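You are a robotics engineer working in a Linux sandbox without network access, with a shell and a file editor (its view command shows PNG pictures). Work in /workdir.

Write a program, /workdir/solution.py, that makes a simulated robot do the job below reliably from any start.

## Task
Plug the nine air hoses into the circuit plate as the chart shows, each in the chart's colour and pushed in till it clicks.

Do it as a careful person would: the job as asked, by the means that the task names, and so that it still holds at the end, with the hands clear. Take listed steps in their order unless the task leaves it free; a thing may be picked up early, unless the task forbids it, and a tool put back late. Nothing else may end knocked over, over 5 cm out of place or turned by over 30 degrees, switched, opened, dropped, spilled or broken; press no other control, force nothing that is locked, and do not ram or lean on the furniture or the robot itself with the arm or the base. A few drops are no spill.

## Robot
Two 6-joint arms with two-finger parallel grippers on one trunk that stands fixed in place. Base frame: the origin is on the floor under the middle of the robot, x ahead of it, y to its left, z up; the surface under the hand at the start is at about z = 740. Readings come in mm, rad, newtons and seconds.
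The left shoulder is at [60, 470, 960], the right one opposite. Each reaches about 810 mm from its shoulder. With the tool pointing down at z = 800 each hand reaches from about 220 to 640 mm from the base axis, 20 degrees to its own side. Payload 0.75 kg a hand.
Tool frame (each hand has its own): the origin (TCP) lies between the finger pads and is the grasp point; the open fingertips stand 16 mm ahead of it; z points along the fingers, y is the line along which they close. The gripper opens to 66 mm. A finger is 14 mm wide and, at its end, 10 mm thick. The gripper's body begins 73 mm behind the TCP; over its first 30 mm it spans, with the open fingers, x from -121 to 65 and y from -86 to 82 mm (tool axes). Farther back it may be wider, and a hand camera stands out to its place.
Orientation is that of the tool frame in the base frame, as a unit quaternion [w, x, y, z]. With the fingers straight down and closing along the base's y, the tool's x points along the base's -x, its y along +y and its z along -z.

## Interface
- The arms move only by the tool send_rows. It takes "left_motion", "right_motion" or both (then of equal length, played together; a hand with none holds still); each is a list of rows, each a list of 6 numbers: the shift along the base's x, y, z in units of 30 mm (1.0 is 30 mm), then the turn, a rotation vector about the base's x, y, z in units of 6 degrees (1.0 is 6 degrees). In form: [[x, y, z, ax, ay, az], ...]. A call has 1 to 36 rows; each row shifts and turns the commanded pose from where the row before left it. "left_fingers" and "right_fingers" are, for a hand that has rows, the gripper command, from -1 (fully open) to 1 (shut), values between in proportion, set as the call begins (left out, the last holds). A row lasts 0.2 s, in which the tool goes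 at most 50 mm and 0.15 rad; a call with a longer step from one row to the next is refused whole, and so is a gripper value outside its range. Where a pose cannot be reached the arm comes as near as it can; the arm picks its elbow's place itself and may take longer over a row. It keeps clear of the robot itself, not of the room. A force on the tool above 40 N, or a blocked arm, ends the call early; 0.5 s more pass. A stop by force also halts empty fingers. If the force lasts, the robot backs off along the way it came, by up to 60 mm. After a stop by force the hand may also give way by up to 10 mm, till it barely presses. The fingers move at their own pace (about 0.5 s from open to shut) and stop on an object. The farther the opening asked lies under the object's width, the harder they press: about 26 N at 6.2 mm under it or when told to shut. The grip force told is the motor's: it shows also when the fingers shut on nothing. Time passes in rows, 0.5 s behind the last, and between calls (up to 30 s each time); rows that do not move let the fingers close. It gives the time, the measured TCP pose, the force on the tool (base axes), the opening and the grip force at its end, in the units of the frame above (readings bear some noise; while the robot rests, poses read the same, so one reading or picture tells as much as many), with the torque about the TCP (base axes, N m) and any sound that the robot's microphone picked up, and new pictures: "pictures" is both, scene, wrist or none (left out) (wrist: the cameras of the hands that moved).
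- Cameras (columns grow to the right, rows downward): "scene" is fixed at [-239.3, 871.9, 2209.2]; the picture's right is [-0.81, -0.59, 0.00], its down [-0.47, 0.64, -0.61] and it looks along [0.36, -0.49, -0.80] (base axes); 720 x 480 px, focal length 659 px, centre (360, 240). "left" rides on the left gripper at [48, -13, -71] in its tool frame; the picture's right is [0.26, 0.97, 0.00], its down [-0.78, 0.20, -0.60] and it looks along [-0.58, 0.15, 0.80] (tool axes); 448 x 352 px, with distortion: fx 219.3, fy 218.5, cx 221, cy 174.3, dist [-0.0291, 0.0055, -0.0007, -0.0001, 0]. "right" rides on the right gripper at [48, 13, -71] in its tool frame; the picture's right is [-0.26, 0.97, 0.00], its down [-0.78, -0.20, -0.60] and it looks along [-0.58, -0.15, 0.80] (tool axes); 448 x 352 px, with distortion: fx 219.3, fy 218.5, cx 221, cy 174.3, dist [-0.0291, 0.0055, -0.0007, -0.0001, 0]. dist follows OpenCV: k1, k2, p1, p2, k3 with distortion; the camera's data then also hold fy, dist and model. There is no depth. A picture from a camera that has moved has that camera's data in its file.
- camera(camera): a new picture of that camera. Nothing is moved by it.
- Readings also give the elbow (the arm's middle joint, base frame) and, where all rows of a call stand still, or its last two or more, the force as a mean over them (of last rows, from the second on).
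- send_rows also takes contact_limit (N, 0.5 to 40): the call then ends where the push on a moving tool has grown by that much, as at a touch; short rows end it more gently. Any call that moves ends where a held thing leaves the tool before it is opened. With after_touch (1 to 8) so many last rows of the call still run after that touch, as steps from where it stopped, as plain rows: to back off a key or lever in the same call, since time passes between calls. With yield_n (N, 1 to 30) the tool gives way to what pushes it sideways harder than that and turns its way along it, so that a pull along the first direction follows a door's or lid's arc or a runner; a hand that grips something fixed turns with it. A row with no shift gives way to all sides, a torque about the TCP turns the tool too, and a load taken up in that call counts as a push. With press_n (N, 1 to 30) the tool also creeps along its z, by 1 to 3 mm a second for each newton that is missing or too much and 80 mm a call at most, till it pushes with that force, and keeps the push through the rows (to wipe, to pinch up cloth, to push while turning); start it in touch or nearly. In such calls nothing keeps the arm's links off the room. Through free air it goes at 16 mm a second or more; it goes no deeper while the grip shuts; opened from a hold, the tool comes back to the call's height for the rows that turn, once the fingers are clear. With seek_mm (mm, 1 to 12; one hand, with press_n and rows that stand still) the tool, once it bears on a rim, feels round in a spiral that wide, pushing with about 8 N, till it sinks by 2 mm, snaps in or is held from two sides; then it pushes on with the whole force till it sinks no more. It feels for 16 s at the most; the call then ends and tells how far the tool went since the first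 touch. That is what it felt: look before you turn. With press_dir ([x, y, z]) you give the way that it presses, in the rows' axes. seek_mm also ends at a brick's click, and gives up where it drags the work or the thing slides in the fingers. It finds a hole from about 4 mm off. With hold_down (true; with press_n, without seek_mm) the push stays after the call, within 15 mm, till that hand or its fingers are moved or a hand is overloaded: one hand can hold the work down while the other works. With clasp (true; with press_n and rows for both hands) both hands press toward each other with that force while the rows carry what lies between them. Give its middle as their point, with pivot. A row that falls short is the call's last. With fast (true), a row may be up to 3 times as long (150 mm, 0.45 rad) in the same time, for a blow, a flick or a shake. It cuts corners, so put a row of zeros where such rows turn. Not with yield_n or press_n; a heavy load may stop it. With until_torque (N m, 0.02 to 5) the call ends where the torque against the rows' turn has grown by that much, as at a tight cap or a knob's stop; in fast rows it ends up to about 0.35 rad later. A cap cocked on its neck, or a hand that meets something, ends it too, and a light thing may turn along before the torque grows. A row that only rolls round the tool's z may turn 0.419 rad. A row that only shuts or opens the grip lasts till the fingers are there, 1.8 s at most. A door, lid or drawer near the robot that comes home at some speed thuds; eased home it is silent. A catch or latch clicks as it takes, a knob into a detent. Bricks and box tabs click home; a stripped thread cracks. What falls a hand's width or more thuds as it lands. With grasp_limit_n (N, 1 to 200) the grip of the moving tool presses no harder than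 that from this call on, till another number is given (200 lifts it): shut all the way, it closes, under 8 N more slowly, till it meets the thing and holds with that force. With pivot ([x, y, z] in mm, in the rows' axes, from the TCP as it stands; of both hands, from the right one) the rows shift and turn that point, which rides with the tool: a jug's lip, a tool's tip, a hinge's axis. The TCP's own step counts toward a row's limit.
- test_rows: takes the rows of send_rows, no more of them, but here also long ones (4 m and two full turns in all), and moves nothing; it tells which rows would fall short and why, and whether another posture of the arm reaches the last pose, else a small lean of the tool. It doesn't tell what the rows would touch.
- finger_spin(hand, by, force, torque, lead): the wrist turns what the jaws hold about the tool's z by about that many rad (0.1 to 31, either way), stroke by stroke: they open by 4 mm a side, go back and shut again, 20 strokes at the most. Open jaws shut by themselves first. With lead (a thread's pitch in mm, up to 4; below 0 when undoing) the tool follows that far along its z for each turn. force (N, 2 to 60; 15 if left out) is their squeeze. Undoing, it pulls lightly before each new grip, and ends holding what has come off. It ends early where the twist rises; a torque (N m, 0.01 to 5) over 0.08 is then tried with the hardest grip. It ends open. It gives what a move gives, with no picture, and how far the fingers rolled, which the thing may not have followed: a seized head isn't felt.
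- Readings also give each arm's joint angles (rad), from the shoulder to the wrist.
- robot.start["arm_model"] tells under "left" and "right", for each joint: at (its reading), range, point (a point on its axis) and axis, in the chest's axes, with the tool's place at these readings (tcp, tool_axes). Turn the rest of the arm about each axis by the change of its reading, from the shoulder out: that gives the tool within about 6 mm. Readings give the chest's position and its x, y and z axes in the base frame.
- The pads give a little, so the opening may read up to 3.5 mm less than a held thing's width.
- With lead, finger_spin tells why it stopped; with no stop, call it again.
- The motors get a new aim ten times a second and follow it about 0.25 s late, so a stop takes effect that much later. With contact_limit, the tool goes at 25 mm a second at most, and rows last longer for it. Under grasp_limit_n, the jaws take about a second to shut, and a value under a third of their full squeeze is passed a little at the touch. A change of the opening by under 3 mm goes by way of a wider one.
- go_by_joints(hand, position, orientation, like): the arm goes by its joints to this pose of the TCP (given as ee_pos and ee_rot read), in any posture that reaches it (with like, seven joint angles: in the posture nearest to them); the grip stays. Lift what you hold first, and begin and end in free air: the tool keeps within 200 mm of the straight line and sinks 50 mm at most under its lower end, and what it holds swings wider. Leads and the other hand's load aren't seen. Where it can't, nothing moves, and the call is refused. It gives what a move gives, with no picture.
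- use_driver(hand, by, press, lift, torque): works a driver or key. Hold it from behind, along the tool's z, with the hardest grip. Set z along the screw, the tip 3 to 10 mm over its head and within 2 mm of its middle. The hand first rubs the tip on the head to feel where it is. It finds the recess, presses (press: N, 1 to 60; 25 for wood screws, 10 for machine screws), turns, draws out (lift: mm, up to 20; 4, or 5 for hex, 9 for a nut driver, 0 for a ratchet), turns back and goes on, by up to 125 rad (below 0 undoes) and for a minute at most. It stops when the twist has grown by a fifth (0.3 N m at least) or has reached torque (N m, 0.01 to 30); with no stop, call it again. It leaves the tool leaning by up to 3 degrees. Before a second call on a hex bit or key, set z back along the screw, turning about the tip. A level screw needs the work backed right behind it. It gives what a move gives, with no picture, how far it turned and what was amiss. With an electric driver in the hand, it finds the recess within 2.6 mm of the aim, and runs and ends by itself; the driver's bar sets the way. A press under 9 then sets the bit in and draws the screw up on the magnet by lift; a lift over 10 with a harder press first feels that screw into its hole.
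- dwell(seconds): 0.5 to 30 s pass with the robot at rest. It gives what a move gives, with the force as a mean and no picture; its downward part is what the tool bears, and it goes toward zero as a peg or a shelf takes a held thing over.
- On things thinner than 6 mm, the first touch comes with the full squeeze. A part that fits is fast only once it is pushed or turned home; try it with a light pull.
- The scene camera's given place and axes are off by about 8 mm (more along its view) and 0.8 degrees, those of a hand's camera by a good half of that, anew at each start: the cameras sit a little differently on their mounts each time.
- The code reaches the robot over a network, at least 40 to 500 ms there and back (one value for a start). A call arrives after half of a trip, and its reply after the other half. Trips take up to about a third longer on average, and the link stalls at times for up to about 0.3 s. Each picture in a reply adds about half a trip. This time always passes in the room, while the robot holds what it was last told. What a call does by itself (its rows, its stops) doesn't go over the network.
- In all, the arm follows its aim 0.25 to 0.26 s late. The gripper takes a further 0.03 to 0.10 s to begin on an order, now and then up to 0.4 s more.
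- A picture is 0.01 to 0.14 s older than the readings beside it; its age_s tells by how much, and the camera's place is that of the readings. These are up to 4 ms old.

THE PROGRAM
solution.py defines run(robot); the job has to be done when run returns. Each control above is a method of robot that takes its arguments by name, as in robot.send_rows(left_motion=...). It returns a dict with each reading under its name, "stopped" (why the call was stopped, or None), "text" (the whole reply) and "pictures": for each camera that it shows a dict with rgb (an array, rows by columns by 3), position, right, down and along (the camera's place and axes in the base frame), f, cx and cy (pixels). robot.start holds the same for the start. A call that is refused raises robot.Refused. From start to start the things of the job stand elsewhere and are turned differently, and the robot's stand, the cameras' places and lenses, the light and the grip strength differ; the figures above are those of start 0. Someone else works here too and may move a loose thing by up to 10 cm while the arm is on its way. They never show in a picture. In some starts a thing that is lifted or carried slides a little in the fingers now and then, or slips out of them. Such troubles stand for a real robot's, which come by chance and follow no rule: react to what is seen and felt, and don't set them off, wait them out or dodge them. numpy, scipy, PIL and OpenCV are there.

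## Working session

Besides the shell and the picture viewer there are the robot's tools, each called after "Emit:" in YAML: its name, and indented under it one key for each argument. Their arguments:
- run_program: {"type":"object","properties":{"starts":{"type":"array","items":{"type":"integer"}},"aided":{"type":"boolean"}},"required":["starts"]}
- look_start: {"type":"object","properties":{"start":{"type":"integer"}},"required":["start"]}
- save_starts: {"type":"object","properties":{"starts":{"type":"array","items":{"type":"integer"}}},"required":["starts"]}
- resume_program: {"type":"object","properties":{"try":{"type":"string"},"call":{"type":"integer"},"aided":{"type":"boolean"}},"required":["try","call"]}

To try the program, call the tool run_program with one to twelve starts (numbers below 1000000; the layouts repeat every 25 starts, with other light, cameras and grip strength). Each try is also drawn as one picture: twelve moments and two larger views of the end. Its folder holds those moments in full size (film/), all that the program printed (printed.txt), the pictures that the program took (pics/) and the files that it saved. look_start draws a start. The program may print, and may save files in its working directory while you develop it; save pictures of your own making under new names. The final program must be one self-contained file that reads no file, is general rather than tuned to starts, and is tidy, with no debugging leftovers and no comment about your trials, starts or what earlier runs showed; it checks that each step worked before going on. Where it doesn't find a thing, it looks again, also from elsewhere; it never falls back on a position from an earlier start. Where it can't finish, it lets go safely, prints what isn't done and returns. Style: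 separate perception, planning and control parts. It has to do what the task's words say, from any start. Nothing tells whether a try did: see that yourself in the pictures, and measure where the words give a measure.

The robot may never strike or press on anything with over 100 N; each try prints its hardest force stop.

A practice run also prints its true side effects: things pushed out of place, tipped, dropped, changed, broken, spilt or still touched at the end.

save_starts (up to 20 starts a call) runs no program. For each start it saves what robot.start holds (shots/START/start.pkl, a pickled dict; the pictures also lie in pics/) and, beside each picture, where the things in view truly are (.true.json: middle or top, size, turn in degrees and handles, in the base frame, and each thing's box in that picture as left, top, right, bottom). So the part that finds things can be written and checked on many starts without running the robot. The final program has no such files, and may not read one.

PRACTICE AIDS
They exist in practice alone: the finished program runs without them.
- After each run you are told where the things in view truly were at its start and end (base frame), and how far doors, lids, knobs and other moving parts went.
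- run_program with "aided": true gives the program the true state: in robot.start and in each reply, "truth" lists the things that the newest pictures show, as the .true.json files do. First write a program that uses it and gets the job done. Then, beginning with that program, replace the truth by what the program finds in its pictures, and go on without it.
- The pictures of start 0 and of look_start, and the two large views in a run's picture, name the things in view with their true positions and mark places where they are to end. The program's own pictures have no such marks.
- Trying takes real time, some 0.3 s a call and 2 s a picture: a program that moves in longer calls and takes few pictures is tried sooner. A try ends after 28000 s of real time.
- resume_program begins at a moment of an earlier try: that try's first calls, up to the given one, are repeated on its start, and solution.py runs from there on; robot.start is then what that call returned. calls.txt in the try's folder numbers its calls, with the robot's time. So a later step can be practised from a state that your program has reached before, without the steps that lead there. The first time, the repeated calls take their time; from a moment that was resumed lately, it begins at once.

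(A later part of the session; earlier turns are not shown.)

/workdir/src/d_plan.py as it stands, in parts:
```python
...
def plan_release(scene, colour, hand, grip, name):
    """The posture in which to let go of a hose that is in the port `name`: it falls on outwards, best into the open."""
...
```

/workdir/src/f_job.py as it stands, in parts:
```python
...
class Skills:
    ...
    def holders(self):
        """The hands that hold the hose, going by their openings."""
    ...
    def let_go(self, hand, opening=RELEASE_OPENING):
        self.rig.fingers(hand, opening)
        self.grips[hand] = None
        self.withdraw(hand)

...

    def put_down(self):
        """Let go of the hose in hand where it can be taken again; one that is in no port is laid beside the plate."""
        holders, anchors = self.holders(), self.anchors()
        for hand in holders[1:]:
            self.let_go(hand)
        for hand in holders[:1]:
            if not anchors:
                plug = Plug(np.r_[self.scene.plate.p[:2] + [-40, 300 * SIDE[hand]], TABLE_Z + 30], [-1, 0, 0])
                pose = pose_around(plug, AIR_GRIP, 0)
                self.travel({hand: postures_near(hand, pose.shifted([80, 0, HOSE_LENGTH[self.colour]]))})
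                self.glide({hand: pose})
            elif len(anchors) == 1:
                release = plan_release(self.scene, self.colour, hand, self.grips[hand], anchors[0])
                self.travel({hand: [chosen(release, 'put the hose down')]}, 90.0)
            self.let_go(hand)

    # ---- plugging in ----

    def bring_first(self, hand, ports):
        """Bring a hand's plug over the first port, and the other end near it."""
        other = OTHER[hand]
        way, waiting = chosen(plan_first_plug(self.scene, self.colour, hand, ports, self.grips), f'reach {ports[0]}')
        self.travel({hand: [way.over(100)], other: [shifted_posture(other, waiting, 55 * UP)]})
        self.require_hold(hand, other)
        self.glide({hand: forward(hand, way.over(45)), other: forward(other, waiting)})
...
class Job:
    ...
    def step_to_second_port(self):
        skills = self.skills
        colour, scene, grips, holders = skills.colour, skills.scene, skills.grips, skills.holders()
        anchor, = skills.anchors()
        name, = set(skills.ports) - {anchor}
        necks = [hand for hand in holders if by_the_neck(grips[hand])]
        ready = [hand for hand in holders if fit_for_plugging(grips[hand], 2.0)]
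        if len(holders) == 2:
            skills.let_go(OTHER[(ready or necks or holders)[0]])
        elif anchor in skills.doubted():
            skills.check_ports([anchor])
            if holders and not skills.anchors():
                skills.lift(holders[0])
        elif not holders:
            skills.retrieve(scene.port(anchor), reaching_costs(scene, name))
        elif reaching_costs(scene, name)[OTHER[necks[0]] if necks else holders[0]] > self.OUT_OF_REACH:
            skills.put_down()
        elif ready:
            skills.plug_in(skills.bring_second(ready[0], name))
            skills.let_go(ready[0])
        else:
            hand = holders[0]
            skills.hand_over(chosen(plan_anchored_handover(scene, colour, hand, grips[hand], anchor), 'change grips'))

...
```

```bash
cd /workdir; sed -n 1,330p src/d_plan.py
```

```text
# =============================================================================
# Planning: postures, obstacles and routes
# =============================================================================

FULL_OPENING = 66.0
PICK_OPENING = 28.0
PINCH_OPENING = 17.0
RELEASE_OPENING = 26.0
HOLDING = 2 * BARREL_RADIUS


class Trouble(Exception):
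    """A step did not work out."""


def shortfall(value, wanted):
    return np.maximum(wanted - value, 0.0) ** 2


def cheapest(options, further=lambda option: 0.0):
    """The best of (cost, option) pairs; further(option) is a cost on top, worked out only where it matters."""
    best = (np.inf, None)
    for cost, option in sorted(options, key=lambda pair: pair[0]):
        if cost > best[0] - 0.7:
            break
        best = min(best, (cost + further(option), option), key=lambda pair: pair[0])
    return best


def chosen(pair, purpose):
    if pair[1] is None:
        raise Trouble(f'no way found to {purpose}')
    return pair[1]


def strain(q, precise=False):
    """The cost of a posture near the arm's limits or folded up on itself; precise work also needs a bent wrist."""
    return (150 * shortfall(q[2], 0.7) + 400 * shortfall(2.5, q[2]) + 2000 * shortfall(JOINT_HIGH[1] - q[1], 0.17)
            + 0.3 * abs(q[3]) + 40 * np.sum(shortfall(2.4, np.abs(q[[3, 5]]))) + precise * 300 * shortfall(abs(q[4]), 0.3))


def postures_near(hand, pose):
    """The postures for a pose, drawn towards the shoulder as far as is needed to reach it easily."""
    homeward = unit(np.r_[(SHOULDER[hand] - pose.p)[:2], 0])
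    for distance in range(0, 400, 10):
        options = [q for q in postures(hand, pose.shifted(homeward * distance)) if q[2] > 0.62]
        if options:
            return options
    raise Trouble(f'the {hand} arm cannot reach {pose.p.round()}')


def posture_near(hand, pose, like=None):
    return min(postures_near(hand, pose), key=lambda q: strain(q) if like is None else norm(q - like))


def shifted_posture(hand, q, shift):
    """The posture like q that has the hand shifted, as far as the arm reaches."""
    return posture_near(hand, forward(hand, q).shifted(shift), q)


def posture_towards(hand, q, pose):
    """The posture close to q that comes nearest to a pose; the tool's turn gives way rather than its place."""
    weights, low, high = np.array([1.0] * 3 + [50.0] * 3), np.where(np.arange(6) == 2, 0.55, JOINT_LOW + 0.06), JOINT_HIGH - 0.06
    free = np.ones(6)
    for _ in range(4):
        J = arm_jacobian(hand, q) * weights[:, None] * free
        q = q + np.linalg.solve(J.T @ J + 200 * np.eye(6), J.T @ (weights * forward(hand, q).step_to(pose)))
        free *= (low < q) & (q < high)
        q = np.clip(q, low, high)
    return q


def straight_path(hand, start, goal, count=12):
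    """Postures along the straight way from the posture `start` to the pose `goal`, without a flip of the wrist."""
    origin = forward(hand, start)
    step, path = origin.step_to(goal), [start]
    for share in np.arange(1, count + 1) / count:
        pose = origin.moved(step * share)
        q = nearest_posture(hand, pose, path[-1], 0.0)
        path.append(posture_towards(hand, path[-1], pose) if q is None or np.abs(q - path[-1]).max() > 0.5 else q)
    return path


def along(path, share):
    """The posture a share of the way along a list of postures."""
    place = share * (len(path) - 1)
    index = min(int(place), len(path) - 2)
    return path[index] + (place - index) * (path[index + 1] - path[index])


def stretches(paths, first, last):
    """The parts of some hands' paths between two shares of the way."""
    return {hand: [along(path, share) for share in np.linspace(first, last, 17)] for hand, path in paths.items()}


@lru_cache(None)
def hand_shape(hand, opening, padding=0.0):
    """Boxes (middles and half sizes) that cover a hand, and points on their edges, in its tool frame."""
    camera = -13 * SIDE[hand]
    boxes = [[(-27, -86, -112), (22, 86, -76)], [(30, camera - 16, -98), (62, camera + 16, -72)],
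             [(-121, -28, -140), (-60, 28, -105)], [(-60, -38, -235), (38, 38, -105)]]
    for sign in (1, -1):
        for half, thickness, back, front in ((7, 10, -6, FINGERTIP), (17, 16, -28, -6), (28, 27, -76, -28)):
            inner, outer = sorted((sign * opening / 2, sign * (opening / 2 + thickness)))
            boxes.append([(-half, inner, back), (half, outer, front)])
    middles, halves = np.mean(boxes, axis=1), np.diff(boxes, axis=1)[:, 0] / 2
    halves[:4] += padding
    edges = np.array([s for s in itertools.product((-1, 0, 1), repeat=3) if s.count(0) < 2])
    return middles, halves, (middles[:, None] + halves[:, None] * edges).reshape(-1, 3)


def gaps_to_hand(hand, pose, opening, points, padding=0.0):
    """Signed distances from points to a hand."""
    middles, halves, _ = hand_shape(hand, opening, padding)
    beyond = np.abs(np.ascontiguousarray(pose.to_local(points).T) - middles[..., None]) - halves[..., None]
    return (np.sqrt(np.square(np.maximum(beyond, 0)).sum(1)) + np.minimum(beyond.max(1), 0)).min(0)


def hand_points(hand, pose, opening, padding=0.0):
    return pose.to_world(hand_shape(hand, opening, padding)[2])


def clash(poses, openings):
    """The cost of the hands coming near each other; their bodies need more room than their fingers."""
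    if norm(poses['left'].p - poses['right'].p) > 450:
        return 0.0
    gap = min(gaps_to_hand(hand, poses[hand], openings[hand],
                           hand_points(other, poses[other], openings[other], 8), 8).min() for hand, other in OTHER.items())
    return 0.5 * shortfall(gap, 8)


def platform_gap(hand, pose, opening):
    """The distance between a hand and the robot's own platform."""
    if pose.p[0] > PLATFORM_EDGE[0] + 250 or pose.p[2] > PLATFORM_EDGE[2] + 180:
        return np.inf
    edge = PLATFORM_EDGE + np.outer(pose.p[1] + np.arange(-200, 201, 10), [0, 1, 0])
    beyond = (hand_points(hand, pose, opening) - PLATFORM_EDGE)[:, [0, 2]]
    return min(gaps_to_hand(hand, pose, opening, edge).min(), beyond.max(1).min())


def slack(length, plugs):
    """How much longer a hose is than the way between two plugs."""
    first, second = (plug.point(-BARREL_HALF - FERRULE_LENGTH - 15) for plug in plugs)
    return length - norm(first - second)


def tautness(length, plugs):
    """The cost of stretching a hose between two plugs."""
    return 0.3 * shortfall(slack(length, plugs), 50)


def hose_room(plugs, length):
    """Points of the room that a hose takes between two upright plugs: its arch, leaning either way, and the eye in it."""
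    first, second = (plug.tail for plug in plugs)
    t = np.linspace(0, 1, 13)[:, None]
    chord = first + (second - first) * t * t * (3 - 2 * t)
    rises = np.arange(20, 130, 5)[:, None, None] * (4 * t * (1 - t)) ** 0.7
    lengths = np.linalg.norm(np.diff(chord + rises * UP, axis=1), axis=2).sum(1)
    rise, aside = rises[np.argmin(np.abs(lengths - length))], 0.35 * unit(np.cross(second - first, UP))
    return np.vstack([(chord + rise * lean)[1:-1] for lean in (UP, 0.94 * UP + aside, 0.94 * UP - aside, 0.6 * UP)])


def entanglement(hand, pose, opening, hose, margin=15):
    """The cost of a hand's nearness to the points of hoses."""
    return 0.01 * shortfall(gaps_to_hand(hand, pose, opening, hose), margin).sum() if len(hose) else 0.0


def plug_over(port, height):
    """An upright plug whose tip is `height` over a port's mouth."""
    return Plug(port + (height + PIN_LENGTH + BARREL_HALF) * UP, -UP)


def seated_plug(port):
    return plug_over(port, -PIN_LENGTH)


class Scene:
    """What the hands have to keep clear of: table, wall, chart, plate and the hoses plugged so far."""

    def __init__(self, plate, seated=(), setbacks=(), boxes=PLATE_OUTLINE):
        self.plate = plate
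        self.boxes = boxes
        self.seated = set(seated)
        self.setbacks = setbacks        # (hand, pose) at which a step has failed; the next plan differs
        self.plugs = np.array([self.port(name) + height * UP for name in seated for height in (8, 19, 29)])
        self.hoses = np.vstack([np.empty((0, 3))] + [self.hose(ports[0]) for _, *ports in CHART])

    def port(self, name):
        return self.plate.to_world(PORT_LAYOUT[PORT_NAMES.index(name)])

    def hose(self, name):
        """The room taken by the hose of a port, if both its ends are in."""
        colour, *ports = next(hose for hose in CHART if name in hose)
        if not self.seated.issuperset(ports):
            return np.empty((0, 3))
        return hose_room([seated_plug(self.port(port)) for port in ports], HOSE_LENGTH[colour])

    def with_ports(self, *names):
        return Scene(self.plate, self.seated.union(names), self.setbacks, self.boxes)

    def seated_plugs(self):
        return [seated_plug(self.port(name)) for name in self.seated]

    def in_detail(self):
        return Scene(self.plate, self.seated, self.setbacks, PLATE_PARTS)

    def clearances(self, points):
        """How far points are over the table and the plate's fittings, and from the chart and the wall."""
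        x, y, z = self.plate.to_local(points).T
        height = z + PORT_HEIGHT
        beyond = np.array([-x, x, -y, y, z]) - (self.boxes * [-1, 1, -1, 1, 1])[..., None]
        return np.array([height, beyond.max(1).min(0),
                         np.maximum((225 - x) * 0.87 + height * 0.5, np.abs(y) - 250), y + 555]).min(1)

    def crowding(self, hand, pose, opening):
        """The cost of a hand's nearness to all that."""
        cost = shortfall(self.clearances(hand_points(hand, pose, opening)), [-1, 4, 15, 5]) @ [2, 1, 0.5, 0.1]
        cost += 0.5 * shortfall(platform_gap(hand, pose, opening), 12)
        if len(self.plugs):
            cost += 0.5 * shortfall(gaps_to_hand(hand, pose, opening, self.plugs).reshape(-1, 3).min(1) - 7, 10).sum()
        cost += entanglement(hand, pose, opening, self.hoses)
        failures = sum(np.exp(-norm(pose.step_to(failed) / ([35] * 3 + [0.3] * 3)) ** 2)
                       for failing, failed in self.setbacks if failing == hand)
        return float(cost + 6 * failures * (1 + failures))

    def obstruction(self, plug):
        """The cost of a carried plug's nearness to all that."""
        points = np.array([plug.tip, plug.centre])
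        cost = shortfall(self.clearances(points)[1], 12)
        for others, weight in ((self.plugs, 0.3), (self.hoses, 0.03)):
            if len(others):
                cost += weight * shortfall(np.linalg.norm(others[:, None] - points, axis=2).min(), 22)
        return float(cost)


def route(scene, starts, goals, openings, load):
    """Lists of postures that take the hands to `goals`, which gives each moving hand postures to choose from.

    load(poses, openings) is the cost of the hose in hand.
    """
    def effort(paths):
        return sum(np.abs(np.diff(path, axis=0)).sum() + strain(path[-1]) for path in paths.values())

    def risk(paths):
        total = 0.0
        for share in np.linspace(0, 1, 20)[1:-1]:
            poses = {hand: forward(hand, along(paths[hand], share) if hand in paths else starts[hand]) for hand in HANDS}
            total += clash(poses, openings) + load(poses, openings) + sum(
                scene.crowding(hand, poses[hand], openings[hand]) + 0.1 * shortfall(poses[hand].p[2], floors[hand])
                for hand in paths)
        return total / 4

    def detour(hand, path, rise, retreat, back, shares):
        start, goal = (forward(hand, q) for q in path)
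        vias = []
        for share in shares:
            q = along(path, share)
            pose = forward(hand, q)
            place = (start.p + share * (goal.p - start.p) + rise * UP
                     + retreat * unit(SHOULDER[hand] - pose.p) - back * pose.R[:, 2])
            try:
                vias.append(posture_near(hand, Pose(place, pose.R), q))
            except Trouble:
                vias.append(q)
        return [path[0], *vias, path[1]]

    floors = {hand: min(forward(hand, starts[hand]).p[2], forward(hand, goals[hand][0]).p[2]) - 5 for hand in goals}
    direct = [{hand: [starts[hand], q] for hand, q in zip(goals, choice)} for choice in itertools.product(*goals.values())]
    detours = [{hand: detour(hand, path, *swerve, shares) for hand, path in paths.items()}
               for paths in sorted(direct, key=effort)[:2] for shares in ((0.25, 0.75), (0.05, 0.95))
               for swerve in ((0, 0, 0), (50, 0, 0), (110, 0, 0), (0, 30, 0), (50, 50, 0), (0, 0, 50))]
    return cheapest([(effort(paths), paths) for paths in direct + detours], risk)[1]


# =============================================================================
# Planning: picking, handing over and plugging in
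# =============================================================================

GRIP_ANGLE = np.radians(54)     # between the fingers and a held plug's pin
NECK = 50.0                     # how far behind a barrel's middle a helping hand holds the hose
HANDOVER_Z = 985.0              # of a hanging plug: over all plugged hoses
HANG_AHEAD = 72.0               # how far ahead of the holding hand the free plug hangs
# The stages in which a hand comes up to a hanging plug: how far back it is along its fingers, and on the level.
STAND_OFFS = ((90, 10), (18, 18), (0, 0))


def grip_at(centre, angle, ahead=0.0):
    """A plug as it sits between the fingers, in the tool's frame."""
    axis = np.array([np.sin(angle), 0, np.cos(angle)])
    return Plug(centre + ahead * axis, axis)


def grip_angle(grip):
    return float(np.arctan2(grip.axis[0], grip.axis[2]))


def table_grip(angle):
    """The grip on a lying plug that has the fingertips' lower corners on the table."""
    depth = FINGER_HALF * abs(np.cos(angle)) + FINGERTIP * np.sin(angle) - BARREL_RADIUS - 0.5
    return grip_at([0, 0, depth / np.sin(angle)], angle)


def neck_grip(angle, depth=7.5):
    return grip_at([0, 0, depth], angle, NECK)


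AIR_GRIP = grip_at([1.5, 0, 9.5], GRIP_ANGLE)
NECK_GRIP = neck_grip(GRIP_ANGLE)


def by_the_neck(grip):
    return grip.centre @ grip.axis > 0.8 * NECK


def free_length(colour, *grips):
    """A hose's length; held by the neck, it is like a shorter one held by the plug."""
    return HOSE_LENGTH[colour] - (NECK - 6) * sum(by_the_neck(grip) for grip in grips)


def fit_for_plugging(grip, leeway=0.0):
    """Whether the fingers hold the barrel well, and they and the camera stay clear of the port; leeway runs up to 3."""
    foremost, deepest = np.array([[FINGER_HALF, 0, FINGERTIP], [-FINGER_HALF, 0, FINGERTIP]]) - grip.centre
    return (-0.17 - 0.03 * leeway < grip_angle(grip) - GRIP_ANGLE < 0.15 + 0.06 * leeway
            and -2 - 0.3 * leeway < foremost @ grip.axis < BARREL_HALF - 1.5 + 0.35 * leeway
            and np.cross(deepest, grip.axis)[1] > 3 - 0.7 * leeway)


def steered(grip):
```

```bash
cd /workdir; sed -n 330,720p src/d_plan.py; cat dev/t115.py; cat dev/final.sh; cat dev/mk.sh
```

```text
def steered(grip):
    """The grip to aim by: a plug that sits far across the fingers goes in aslant, so that the camera clears the plate."""
    axis = about_y(-np.clip(grip_angle(grip) - GRIP_ANGLE - 0.12, 0, 0.12)) @ grip.axis
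    return Plug(grip.tip - (BARREL_HALF + PIN_LENGTH) * axis, axis)


def pose_around(plug, grip, azimuth):
    """The tool's pose that has `plug` at `grip` in its frame, with the fingers closing across `azimuth`."""
    def frame(axis, across):
        across = unit(across - (across @ axis) * axis)
        return np.column_stack([across[[1, 2, 0]] * axis[[2, 0, 1]] - across[[2, 0, 1]] * axis[[1, 2, 0]], across, axis])

    R = frame(plug.axis, about_z(azimuth)[:, 1]) @ frame(grip.axis, np.array([0, 1.0, 0])).T
    return Pose(plug.centre - R @ grip.centre, R)


def azimuths(hand, first, last, step):
    """Directions for a hand's fingers, given in degrees from straight ahead towards the other arm."""
    return -SIDE[hand] * np.radians(np.arange(first, last + 1, step))


def places_round(place, radii, heights):
    return [place + radius * about_z(turn)[:, 0] + height * UP
            for radius in radii for turn in np.radians(np.arange(0, 360, 30)) for height in heights]


def rest_postures(scene, hand):
    return postures_near(hand, Pose([scene.plate.p[0] - 30, 330 * SIDE[hand], 1030], leaning(-0.3 * SIDE[hand], 0.2)))


def on_bench(scene, place):
    """Whether a plug can lie at a place; the chart and the next bench have things of the same colours."""
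    x, y, _ = scene.plate.to_local(place)
    return -180 < x < 420 and abs(y) < 620 and (place[2] < TABLE_Z + 15 or scene.clearances(place[None])[2] > 25)


def over_plate(scene, place, margin=0.0):
    x, y, _ = scene.plate.to_local(place)
    return bool(np.all(np.array([-x, x, -y, y]) < PLATE_PARTS[0, :4] * [-1, 1, -1, 1] + margin))


def on_table(scene, picture, plug):
    """Whether a plug that seems to lie at the table's level is on the table and not on the plate."""
    return (on_bench(scene, plug.centre) and not over_plate(scene, plug.centre)
            and not any(looks_like(picture, plug, other) for other in scene.seated_plugs()))


def viewing_pose(place, R, distance):
    """The tool's pose that has a place in the camera's view between the open fingers."""
    return Pose(place - R @ (CAMERA_SEAT + distance * np.array([-0.34, 0, 0.94])), R)


def viewing_postures(hand, place, distance):
    """Postures in which the camera has a free view of a place, as much from above as the arm allows."""
    for tilt in np.radians([-20, 0, 15, 30, 45]):
        pose = viewing_pose(place, leaning(heading(place - SHOULDER[hand]) * max(tilt, 0) / 0.8, tilt), distance)
        if any(q[2] > 0.6 for q in postures(hand, pose)):
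            break
    return postures_near(hand, pose)


def plan_view(scene, place, hands, poses):
    """The easiest view of a place on the plate for one of `hands`, past the other hand: cost and (hand, posture)."""
    options = []
    for hand, tilt, distance in itertools.product(hands, (0, 0.25, 0.5, 0.75), (270, 310)):
        for azimuth in azimuths(hand, -30, 120, 30):
            pose, other = viewing_pose(place, leaning(azimuth, tilt), distance), OTHER[hand]
            cost = 0.05 * distance + 4 * abs(tilt - 0.25) + scene.crowding(hand, pose, FULL_OPENING)
            if other not in hands:
                cost += (clash({hand: pose, other: poses[other]}, {hand: FULL_OPENING, other: HOLDING})
                         + 5 * entanglement(other, poses[other], HOLDING, np.linspace(pose.to_world(CAMERA_SEAT), place, 20)))
            options += [(cost + strain(q), (hand, q)) for q in postures(hand, pose)]
    return cheapest(options)


def plan_pick(scene, plugs, neighbours):
    """The easiest of some lying plugs to pick: cost and (plug, hand, grip, posture)."""
    options = []
    for plug, hand, angle in itertools.product(plugs, HANDS, (GRIP_ANGLE, GRIP_ANGLE + 0.09, np.pi / 2)):
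        grip = table_grip(angle)
        pose = pose_around(Plug(plug.centre, plug.axis * [1, 1, 0]), grip, heading(-plug.axis))
        points = np.array([other.point(s) for other in neighbours if other is not plug for s in (-15, 0, 15)])
        hemmed = shortfall(gaps_to_hand(hand, pose, PICK_OPENING, points), 11).sum() if len(points) else 0
        cost = (scene.crowding(hand, pose, PICK_OPENING) + hemmed + 80 * (angle - GRIP_ANGLE)
                + 30 * (1 - plug.quality) + 150 * plug.doubtful + 2 * abs(heading(-plug.axis)))
        options += [(cost + strain(q, True) + 300 * shortfall(q[2], 0.9), (plug, hand, grip, q)) for q in postures(hand, pose)]
    return cheapest(options)


def plan_pinch(scene, stretches):
    """The easiest way to pinch a lying hose at one of its stretches: cost and (hand, posture)."""
    options = []
    for stretch, hand, tilt in itertools.product(stretches, HANDS, (-0.6, -0.3, 0, 0.3, 0.6)):
        for either in (stretch, stretch.reversed()):
            pose = pose_around(either, table_grip(np.pi / 2 + tilt), heading(-either.axis))
            options += [(strain(q, True) + 5 * abs(tilt) + scene.crowding(hand, pose, PINCH_OPENING), (hand, q))
                        for q in postures(hand, pose)]
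    return cheapest(options)


def plan_retrieval(scene, plug, hose, reaching):
    """The easiest way to take a plug, however it lies, by its barrel or its neck: cost and (target, hand, grip, posture).

    `hose` has points 2 mm apart from the plug's tail on. `reaching` is each hand's cost of getting the plug to its
    port; a hand that takes the neck leaves that to the other.
    """
    def further(option):
        _, hand, _, q = option
        poses = [stand_off(forward(hand, q), (back, 0)) for back in (0, 25, 55)]
        return 3 * entanglement(hand, poses[0], 0, hose[40::5]) + sum(
            scene.crowding(hand, pose, PICK_OPENING) + 3 * entanglement(hand, pose, PICK_OPENING, hose[::5]) for pose in poses)

    necks = [Plug(hose[index] + NECK * unit(hose[index - 3] - hose[index + 3]), hose[index - 3] - hose[index + 3])
             for index in (11, 16)]
    options = []
    for hand, angle, azimuth in itertools.product(HANDS, GRIP_ANGLE + np.arange(4) * 0.3, np.radians(range(0, 360, 15))):
        for target, grip, cost in [(plug, table_grip(angle), reaching[hand])] + [
                (neck, neck_grip(angle, 4.0), reaching[OTHER[hand]] + 10) for neck in necks]:
            pose = pose_around(target, grip, azimuth)
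            if pose.R[2, 2] < -0.4:
                cost += 300 * shortfall(plug.axis @ pose.R[:, 0], 0.6)      # a hose keeps its bend in the fingers
                options += [(cost + 25 * (angle - GRIP_ANGLE) + 30 * (1 - plug.quality) + 60 * plug.doubtful
                             + strain(q, True), (target, hand, grip, q)) for q in postures(hand, pose)]
    return cheapest(options, further)


def hanging_pose(length, grip, place, azimuth):
    """The pose of a hand that holds one end of a hose so that the other end's plug hangs near `place`."""
    R = leaning(azimuth, grip_angle(grip) - np.radians(38))
    return Pose(place - HANG_AHEAD * about_z(azimuth)[:, 0] + (length - 28) * UP, R)


def lifted_posture(hand, q, length):
    """The posture, turned from q as little as will do, in which a hand has lifted a picked hose clear of everything."""
    pose, options = forward(hand, q), []
    place = np.r_[pose.p[:2], HANDOVER_Z + length - 28]
    for tilt, inward, roll in itertools.product((0.3, 0.6, 0.9), range(0, 200, 20), (-0.5, 0, 0.5)):
        fingers = leaning(heading(place - SHOULDER[hand]), tilt)[:, 2]
        turn = rotation(unit(np.cross(pose.R[:, 2], fingers)) * angle_between(pose.R[:, 2], fingers))
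        lifted = Pose(place - inward * unit(fingers * [1, 1, 0]), turn @ pose.R @ about_z(roll))
        options += [(norm(other - q) + 0.01 * inward + 3 * tilt + 100 * shortfall(other[2], 0.85), other)
                    for other in postures(hand, lifted, 0.1)]
    return chosen(cheapest(options), 'lift the hose')


def hose_load(scene, colour, grips, anchors):
    """The cost of the hose in hand as a function of the hands' poses and openings."""
    def load(poses, openings):
        ends = [seated_plug(scene.port(name)) for name in anchors] + [AIR_GRIP.carried(poses[hand]) for hand in grips]
        cost = sum(scene.obstruction(grip.carried(poses[hand])) for hand, grip in grips.items())
        if len(ends) == 1:
            hanging = Plug(np.r_[ends[0].point(-HANG_AHEAD)[:2], ends[0].centre[2] - length + 28], -UP)
            cost += scene.obstruction(hanging)
            hose = np.linspace(ends[0].point(-HANG_AHEAD), hanging.centre, 12)
        else:
            cost += tautness(length, ends)
            hose = hose_room(ends, length)
            cost += sum(0.1 * entanglement(hand, poses[hand], openings[hand], hose, 50)     # a slack hose bulges
                        for hand in HANDS if hand not in grips)
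        return cost + sum(3 * entanglement(hand, poses[hand], openings[hand] if hand in grips else FULL_OPENING, hose)
                          for hand in HANDS if len(ends) == 2 or hand not in grips)

    length = free_length(colour, *grips.values()) if grips else 0
    return load if grips else lambda poses, openings: 0.0


def way_back(scene, hand, pose, opening):
    """The poses by which an empty hand draws back along its fingers; it rises first if there is no room behind it."""
    def at(back, rise):
        return pose.shifted(rise * UP - back * pose.R[:, 2])

    def cost(stages):
        marks = np.vstack([np.linspace(a, b, 2 + 2 // len(stages))[1:] for a, b in zip([(0, 0)] + stages, stages)])
        return 0.2 * stages[-1][1] + 2 * np.mean([scene.crowding(hand, at(*mark), opening) for mark in marks])

    options = [(60, 0)], [(25, 20), (60, 20)], [(15, 40), (60, 40)], [(0, 50), (60, 60)]
    return [at(*stage) for stage in min(options, key=cost)]


def neck_target(plug, neck):
    """The plug to aim a grip by the neck at: one that would hang nearly straight from the neck's place."""
    axis = unit(plug.axis - UP)
    return Plug(neck + NECK * axis, axis)


def stand_off(pose, stage):
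    fingers = pose.R[:, 2]
    return pose.shifted(-stage[0] * fingers - stage[1] * unit(fingers * [1, 1, 0]))


class Handover:
    """The holder's posture that lets a plug hang at `place`, and the way the other hand comes for it."""

    def __init__(self, holder, holding, place, grip, azimuth, taking):
        self.holder, self.taker = holder, OTHER[holder]
        self.holding, self.place, self.grip, self.azimuth, self.taking = holding, place, grip, azimuth, taking

    def suits(self, pose):
        """Whether the taker reaches a pose about as easily as the planned one."""
        q = nearest_posture(self.taker, pose, self.taking)
        return q is not None and strain(q, True) < strain(self.taking, True) + 4

    def clash(self):
        held, taking = forward(self.holder, self.holding), forward(self.taker, self.taking)
        return sum(0.5 * clash({self.holder: held, self.taker: stand_off(taking, stage)},
                               {self.holder: HOLDING, self.taker: FULL_OPENING}) for stage in STAND_OFFS)


def handovers(scene, holder, hold, place, grip, hose=()):
    """The handovers at one place with their costs; hold(place, azimuth) is the holder's pose, `hose` the hose's room."""
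    taker, holds, takes = OTHER[holder], [], []
    for azimuth in azimuths(holder, 25, 100, 15):
        pose = hold(place, azimuth)
        holds += [(strain(q) + 2 * scene.crowding(holder, pose, HOLDING) + 3 * entanglement(holder, pose, HOLDING, hose),
                   azimuth, q) for q in postures(holder, pose)]
    for azimuth in azimuths(taker, 25, 115, 15) if holds else []:
        poses = [stand_off(pose_around(Plug(place, -UP), grip, azimuth), stage) for stage in STAND_OFFS]
        for q in postures(taker, poses[-1]):
            waiting = nearest_posture(taker, poses[0], q)
            if waiting is not None:
                cost = sum(scene.crowding(taker, pose, FULL_OPENING) + entanglement(taker, pose, FULL_OPENING, hose)
                           for pose in poses) / 2 + 3 * entanglement(taker, poses[-1], PINCH_OPENING, hose)
                takes.append((cost + strain(waiting) + 2 * strain(q, True) + 40 * shortfall(abs(q[4]), 0.5)
                              + 20 * shortfall(q[2], 1.0), azimuth, q))
    cost = scene.obstruction(Plug(place, -UP))
    return [(cost + a + b + 10 * shortfall(abs(azimuth - holding_azimuth), 2.4),
             Handover(holder, holding, place, grip, azimuth, taking))
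            for a, holding_azimuth, holding in holds for b, azimuth, taking in takes]


def plan_handover(scene, colour, holder, held, grip, site):
    """Where, near `site`, to let a hose hang so that the other hand can take its free end with `grip`."""
    def hold(place, azimuth):
        return hanging_pose(free_length(colour, held), held, place, azimuth)

    places = [np.array([scene.plate.p[0] + x, y, HANDOVER_Z]) for x in (-20, 20, 60) for y in range(-200, 201, 40)]
    return cheapest([(cost + 0.02 * norm((place - site)[:2]), option) for place in places
                     for cost, option in handovers(scene, holder, hold, place, grip)], Handover.clash)


def plan_anchored_handover(scene, colour, holder, held, name):
    """Where to hold a hose whose other end is in the port `name`, to pass from its neck to its plug or back."""
    def hold(place, azimuth):
        return pose_around(Plug(place, -UP), held, azimuth)

    def ends(place):
        return [seated, Plug(place + (NECK - 6) * UP, -UP)]

    seated, length = seated_plug(scene.port(name)), free_length(colour, NECK_GRIP)
    grip = AIR_GRIP if by_the_neck(held) else NECK_GRIP
    places = [(tautness(length, ends(place)) + 0.002 * shortfall(place[2] - seated.centre[2], 110), place)
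              for place in places_round(seated.centre, (50, 75, 100), range(35, 140, 20))]
    return cheapest([(base + cost, option) for base, place in places if base + scene.obstruction(Plug(place, -UP)) < 30
                     for cost, option in handovers(scene, holder, hold, place, grip, hose_room(ends(place), length))],
                    Handover.clash)


def plan_release(scene, colour, hand, grip, name):
    """The posture in which to let go of a hose that is in the port `name`: it falls on outwards, best into the open."""
    seated, options = seated_plug(scene.port(name)), []
    length = free_length(colour, grip)
    for place in places_round(seated.centre, (0.42 * length,), (60, 80, 100)):
        held, landing = Plug(place, -UP), seated.centre + 135 * unit((place - seated.centre) * [1, 1, 0])
        ahead = scene.plate.to_local(landing)[0]
        cost = (tautness(length, [seated, held]) + 0.02 * (shortfall(ahead, -30) + shortfall(140, ahead))
                + 0.002 * sum(shortfall(norm(landing - plug.centre), 80) for plug in scene.seated_plugs()))
        for azimuth in azimuths(hand, 10, 110, 20):
            pose = pose_around(held, AIR_GRIP, azimuth)
            crowding = scene.crowding(hand, pose, RELEASE_OPENING) + scene.obstruction(grip.carried(pose))
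            options += [(cost + crowding + strain(q), q) for q in postures(hand, pose)]
    return cheapest(options)


class Way:
    """One hand's way down to a port with its plug, and back without it."""

    def __init__(self, scene, hand, name, grip, azimuth, seated):
        self.hand, self.name, self.grip, self.azimuth, self.seated = hand, name, grip, azimuth, seated
        self.port = scene.port(name)
        pose = forward(hand, seated)
        self.inward = [pose.shifted(rise * UP) for rise in (0, 45, 90)]
        self.outward = [pose.shifted(-back * pose.R[:, 2] + rise * UP)
                        for back, rise in ((0, 0), (30, 0), (60, 0), (60, 45), (60, 90))]

    def over(self, height):
        """The posture that has the hand a height over where the plug is seated."""
        return shifted_posture(self.hand, self.seated, height * UP)

    def crowding(self, scene, after):
        """The cost of this way; `after` is the scene once the plug is in."""
        pushing = forward(self.hand, self.seated + deflection(self.hand, self.seated, -15 * UP))
        return (np.dot([scene.crowding(self.hand, pose, HOLDING) for pose in self.inward], [1, 0.5, 0.3])
                + 0.5 * shortfall(platform_gap(self.hand, pushing, HOLDING), 10)
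                + 2 * entanglement(self.hand, self.inward[0], HOLDING, after.hose(self.name))
                + 0.6 * sum((scene if index < 2 else after).crowding(self.hand, pose, RELEASE_OPENING)
                            for index, pose in enumerate(self.outward)))

    def clash(self, other):
        """The cost of the other hand being at a pose meanwhile."""
        openings = {self.hand: RELEASE_OPENING, OTHER[self.hand]: HOLDING}
        return sum(clash({self.hand: pose, OTHER[self.hand]: other}, openings)
                   for pose in (self.inward[1], self.outward[0], self.outward[3]))


def ways_to(scene, hand, name, grip):
    """A hand's ways to a port as (cost, way), the cheapest first."""
    ways, after = [], scene.with_ports(name)
    for azimuth in azimuths(hand, -20, 130, 7.5):
        pose = pose_around(seated_plug(scene.port(name)), steered(grip), azimuth)
        q = min(postures(hand, pose), key=strain, default=None)
        if q is not None:
            way = Way(scene, hand, name, grip, azimuth, q)
            ways.append((strain(q, True) + strain(way.over(25), True) + way.crowding(scene, after), way))
    return sorted(ways, key=lambda pair: pair[0])


def reaching_costs(scene, name):
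    """For each hand, how much harder it is for it to reach a port than for the better one."""
    costs = {hand: min(cheapest(ways_to(scene, hand, name, AIR_GRIP))[0], 1e4) for hand in HANDS}
    return {hand: cost - min(costs.values()) for hand, cost in costs.items()}


def plan_first_plug(scene, colour, hand, ports, grips):
    """A hand's way to the first of two ports: cost and (way, the posture in which the other hand holds the hose)."""
    other, seated = OTHER[hand], seated_plug(scene.port(ports[0]))
    length, ways = free_length(colour, grips[other]), ways_to(scene, hand, ports[0], grips[hand])[:6]
    stand_in = AIR_GRIP if by_the_neck(grips[other]) else grips[other]

    def crowding(pose, hose):
        return 3 * entanglement(other, pose, HOLDING, hose) + sum(
            weight * scene.crowding(other, pose.shifted(rise * UP), HOLDING)
            + scene.obstruction(grips[other].carried(pose.shifted(rise * UP))) for weight, rise in ((2, 0), (1, 50)))

    options = []
    for place in places_round(seated.centre, (60, 90, 120), range(55, 180, 25)) if ways else []:
        ends = [seated, Plug(place, -UP)]
        cost = (tautness(length, ends) + 0.002 * shortfall(100, slack(length, ends))
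                + 0.02 * norm((place - scene.port(ports[1]))[:2]))
        if cost < 30:
            hose = hose_room(ends, length)
            poses = [pose_around(ends[1], stand_in, azimuth) for azimuth in azimuths(other, 10, 110, 20)]
            waits = [(cost + strain(q) + crowding(pose, hose), q) for pose in poses for q in postures(other, pose)]
            for way_cost, way in ways if waits else []:
                way_cost += 2 * entanglement(hand, way.inward[0], HOLDING, hose)
                options += [(way_cost + wait_cost, (way, q)) for wait_cost, q in waits]
    return cheapest(options, lambda option: option[0].clash(forward(other, option[1])))


def plan_roles(scene, colour, ports):
    """Which hand plugs in where: cost and the two (hand, port) in order. One hand may have to do both."""
    options = []
    for names, hands in itertools.product(itertools.permutations(ports), itertools.product(HANDS, repeat=2)):
        costs = [cheapest(ways_to(before, hand, name, AIR_GRIP))[0]
                 for before, hand, name in zip((scene, scene.with_ports(names[0])), hands, names)]
        options.append((sum(costs) + 8 * (hands[0] == hands[1]), (names, hands, costs[0])))

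    def further(option):
        names, (hand, last), counted = option
        grips = {hand: AIR_GRIP, OTHER[hand]: NECK_GRIP if hand == last else AIR_GRIP}
        cost = plan_first_plug(scene, colour, hand, names, grips)[0] - counted
        if hand == last:
            cost += plan_anchored_handover(scene.with_ports(names[0]), colour, OTHER[hand], NECK_GRIP, names[0])[0]
        return cost

    cost, best = cheapest(options, further)
    return cost, best and list(zip(best[1], best[0]))


class HoleSearch:
    """Where a port's hole probably is, from where the camera puts it, given where the pin has met the rim."""

    STEP = 0.5

    def __init__(self, azimuth):
        marks = np.arange(-6, 6.1, self.STEP)
        ahead, aside = np.meshgrid(marks, marks)
        self.offsets = np.stack([ahead, aside, 0 * ahead], -1) @ about_z(azimuth).T
        spread = ((ahead + 0.7) / 1.3) ** 2 + (aside / 0.8) ** 2
        self.belief = np.exp(-spread / 2) + 0.03 * np.exp(-spread / 12)

    def best(self):
        chance = ndimage.gaussian_filter(self.belief, 1.0 / self.STEP)
        return self.offsets[np.unravel_index(chance.argmax(), chance.shape)]

    def missed(self, landing):
        distance = np.linalg.norm((self.offsets - landing)[..., :2], axis=-1)
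        self.belief *= 1 - 0.95 / (1 + np.exp((distance - 1.8) / 0.3))
exec(open('/workdir/dev/lib.py').read())
for o in ((360,-68),(456,-117)):
    plate=Pose([*o,792.5],np.eye(3)); done=set()
    for c,*ports in CHART:
        s=''
        for a in ports:
            sc=Scene(plate,done|{a})
            for h in HANDS:
                for g in (AIR_GRIP,NECK_GRIP):
                    cost,q=plan_release(sc,c,h,g,a); d=forward(h,q).p-sc.port(a) if q is not None else np.zeros(3)
                    s+=f' {a}{h[0]}{"n" if g is NECK_GRIP else "b"} {np.degrees(heading(d)):4.0f} z{d[2]:3.0f} c{cost:<4.0f}'
        print(s); done|=set(ports)
#!/bin/bash
cd /workdir; cat src/[a-f]_*.py | grep -v -E '^\s*note\(' > solution.py; python3 -m py_compile solution.py && grep -n -E 'note\(|\bP\(' solution.py; wc -l solution.py
#!/bin/bash
cd /workdir; (cat src/[a-z]_*.py dev/rec.py dev/$1.py; echo "RESUME=None;ONE=False;MAXT=12"; echo "$2") > solution.py; python3 -m py_compile solution.py
```

```bash
cd /workdir; export OMP_NUM_THREADS=1; python3 - <<'EOF'
exec(open('/workdir/dev/ed.py').read())
import re
old=open('/workdir/dev/src_036/f_job.py').read()
a=old.index('    def put_down(self):'); b=old.index('    # ---- plugging in ----')
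new=open('/workdir/src/f_job.py').read()
c=new.index('    def put_down(self):'); d=new.index('    # ---- plugging in ----')
new=new[:c]+old[a:b]+new[d:]
new=new.replace("""> self.OUT_OF_REACH:
            skills.put_down()""","""> self.OUT_OF_REACH:
            skills.let_go(holders[0])""")
open('/workdir/src/f_job.py','w').write(new)
p=open('/workdir/src/d_plan.py').read()
a=p.index('def plan_release('); b=p.index('class Way:')
open('/workdir/src/d_plan.py','w').write(p[:a]+p[b:])
EOF
diff -r dev/src_036 src; dev/final.sh; python3 dev/names.py; cp solution.py dev/solution_039.py; rm -rf dev/src_039; cp -r src dev/src_039
```

```text
diff -r dev/src_036/c_plugs.py src/c_plugs.py
293a294,298
> def farther(plug, eye):
>     """The same plug somewhat farther along the line of sight."""
>     return Plug(plug.centre + 0.13 * (plug.centre - eye), plug.axis)
> 
> 
296,302c301,311
<     ahead, plugs = unit((expected.centre - picture.pose.p) * [1, 1, 0]), []
<     for guess in [expected] + guess_plugs(picture, colour):
<         if norm(guess.centre - expected.centre) < tolerance + 30:
<             free = fit_plug([picture], colour, guess, lambda plug: plug.axis[:2] / 0.15)
<             tilt = believed(free.axis @ ahead)
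<             start = Plug(free.centre, free.axis + (tilt - free.axis @ ahead) * ahead)
<             plugs.append(fit_plug([picture], colour, start, lambda plug: (plug.axis[None] @ ahead - tilt) / 0.01, 3))
---
>     def fit(guess):
>         free = fit_plug([picture], colour, guess, lambda plug: plug.axis[:2] / 0.15)
>         tilt = believed(free.axis @ ahead)
>         start = Plug(free.centre, free.axis + (tilt - free.axis @ ahead) * ahead)
>         return fit_plug([picture], colour, start, lambda plug: (plug.axis[None] @ ahead - tilt) / 0.01, 3)
> 
>     ahead = unit((expected.centre - picture.pose.p) * [1, 1, 0])
>     plugs = [fit(guess) for guess in [expected] + guess_plugs(picture, colour)
>              if norm(guess.centre - expected.centre) < tolerance + 30]
>     plugs += [fit(farther(plug, picture.pose.p))        # a hose behind a barrel makes it seem larger
>               for plug in plugs if 0.45 < plug.quality < 0.75]
308c317
< def held_plug(picture, colour, tool, expected):
---
> def fit_held(picture, colour, tool, expected):
325a335,344
> 
> 
> def held_plug(picture, colour, tool, expected):
>     """The plug between the fingers, in the tool's frame; where it fits poorly, their very tips may have caught it."""
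>     plug = fit_held(picture, colour, tool, expected)
>     if plug.quality < 0.55:
>         beyond = fit_held(picture, colour, tool, farther(expected, CAMERA_SEAT))
>         if beyond.quality > plug.quality + 0.12:
>             return beyond
>     return plug
diff -r dev/src_036/d_plan.py src/d_plan.py
165c165
< def entanglement(hand, pose, opening, hose):
---
> def entanglement(hand, pose, opening, hose, margin=15):
167c167
<     return 0.01 * shortfall(gaps_to_hand(hand, pose, opening, hose), 15).sum() if len(hose) else 0.0
---
>     return 0.01 * shortfall(gaps_to_hand(hand, pose, opening, hose), margin).sum() if len(hose) else 0.0
255c255
<     def detour(hand, path, rise, retreat, shares):
---
>     def detour(hand, path, rise, retreat, back, shares):
261c261,262
<             place = start.p + share * (goal.p - start.p) + rise * UP + retreat * unit(SHOULDER[hand] - pose.p)
---
>             place = (start.p + share * (goal.p - start.p) + rise * UP
>                      + retreat * unit(SHOULDER[hand] - pose.p) - back * pose.R[:, 2])
270c271
<     detours = [{hand: detour(hand, path, rise, retreat, shares) for hand, path in paths.items()}
---
>     detours = [{hand: detour(hand, path, *swerve, shares) for hand, path in paths.items()}
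272c273
<                for rise, retreat in ((0, 0), (50, 0), (110, 0), (0, 30), (50, 50))]
---
>                for swerve in ((0, 0, 0), (50, 0, 0), (110, 0, 0), (0, 30, 0), (50, 50, 0), (0, 0, 50))]
485a487,488
>             cost += sum(0.1 * entanglement(hand, poses[hand], openings[hand], hose, 50)     # a slack hose bulges
>                         for hand in HANDS if hand not in grips)
diff -r dev/src_036/f_job.py src/f_job.py
691,694c691
<         if not seen:
<             skills.retrieve(middle, dict.fromkeys(HANDS, 0))
<             return
<         if pick[0] > self.AWKWARD:
---
>         if seen and pick[0] > self.AWKWARD:
699c696,699
<         skills.pick(*chosen(pick, f'pick a {skills.colour} hose'))
---
>         if pick[1]:
>             skills.pick(*pick[1])
>         else:
>             skills.retrieve(middle, dict.fromkeys(HANDS, 0))
2498 solution.py
unused ['REC', 'run']
```

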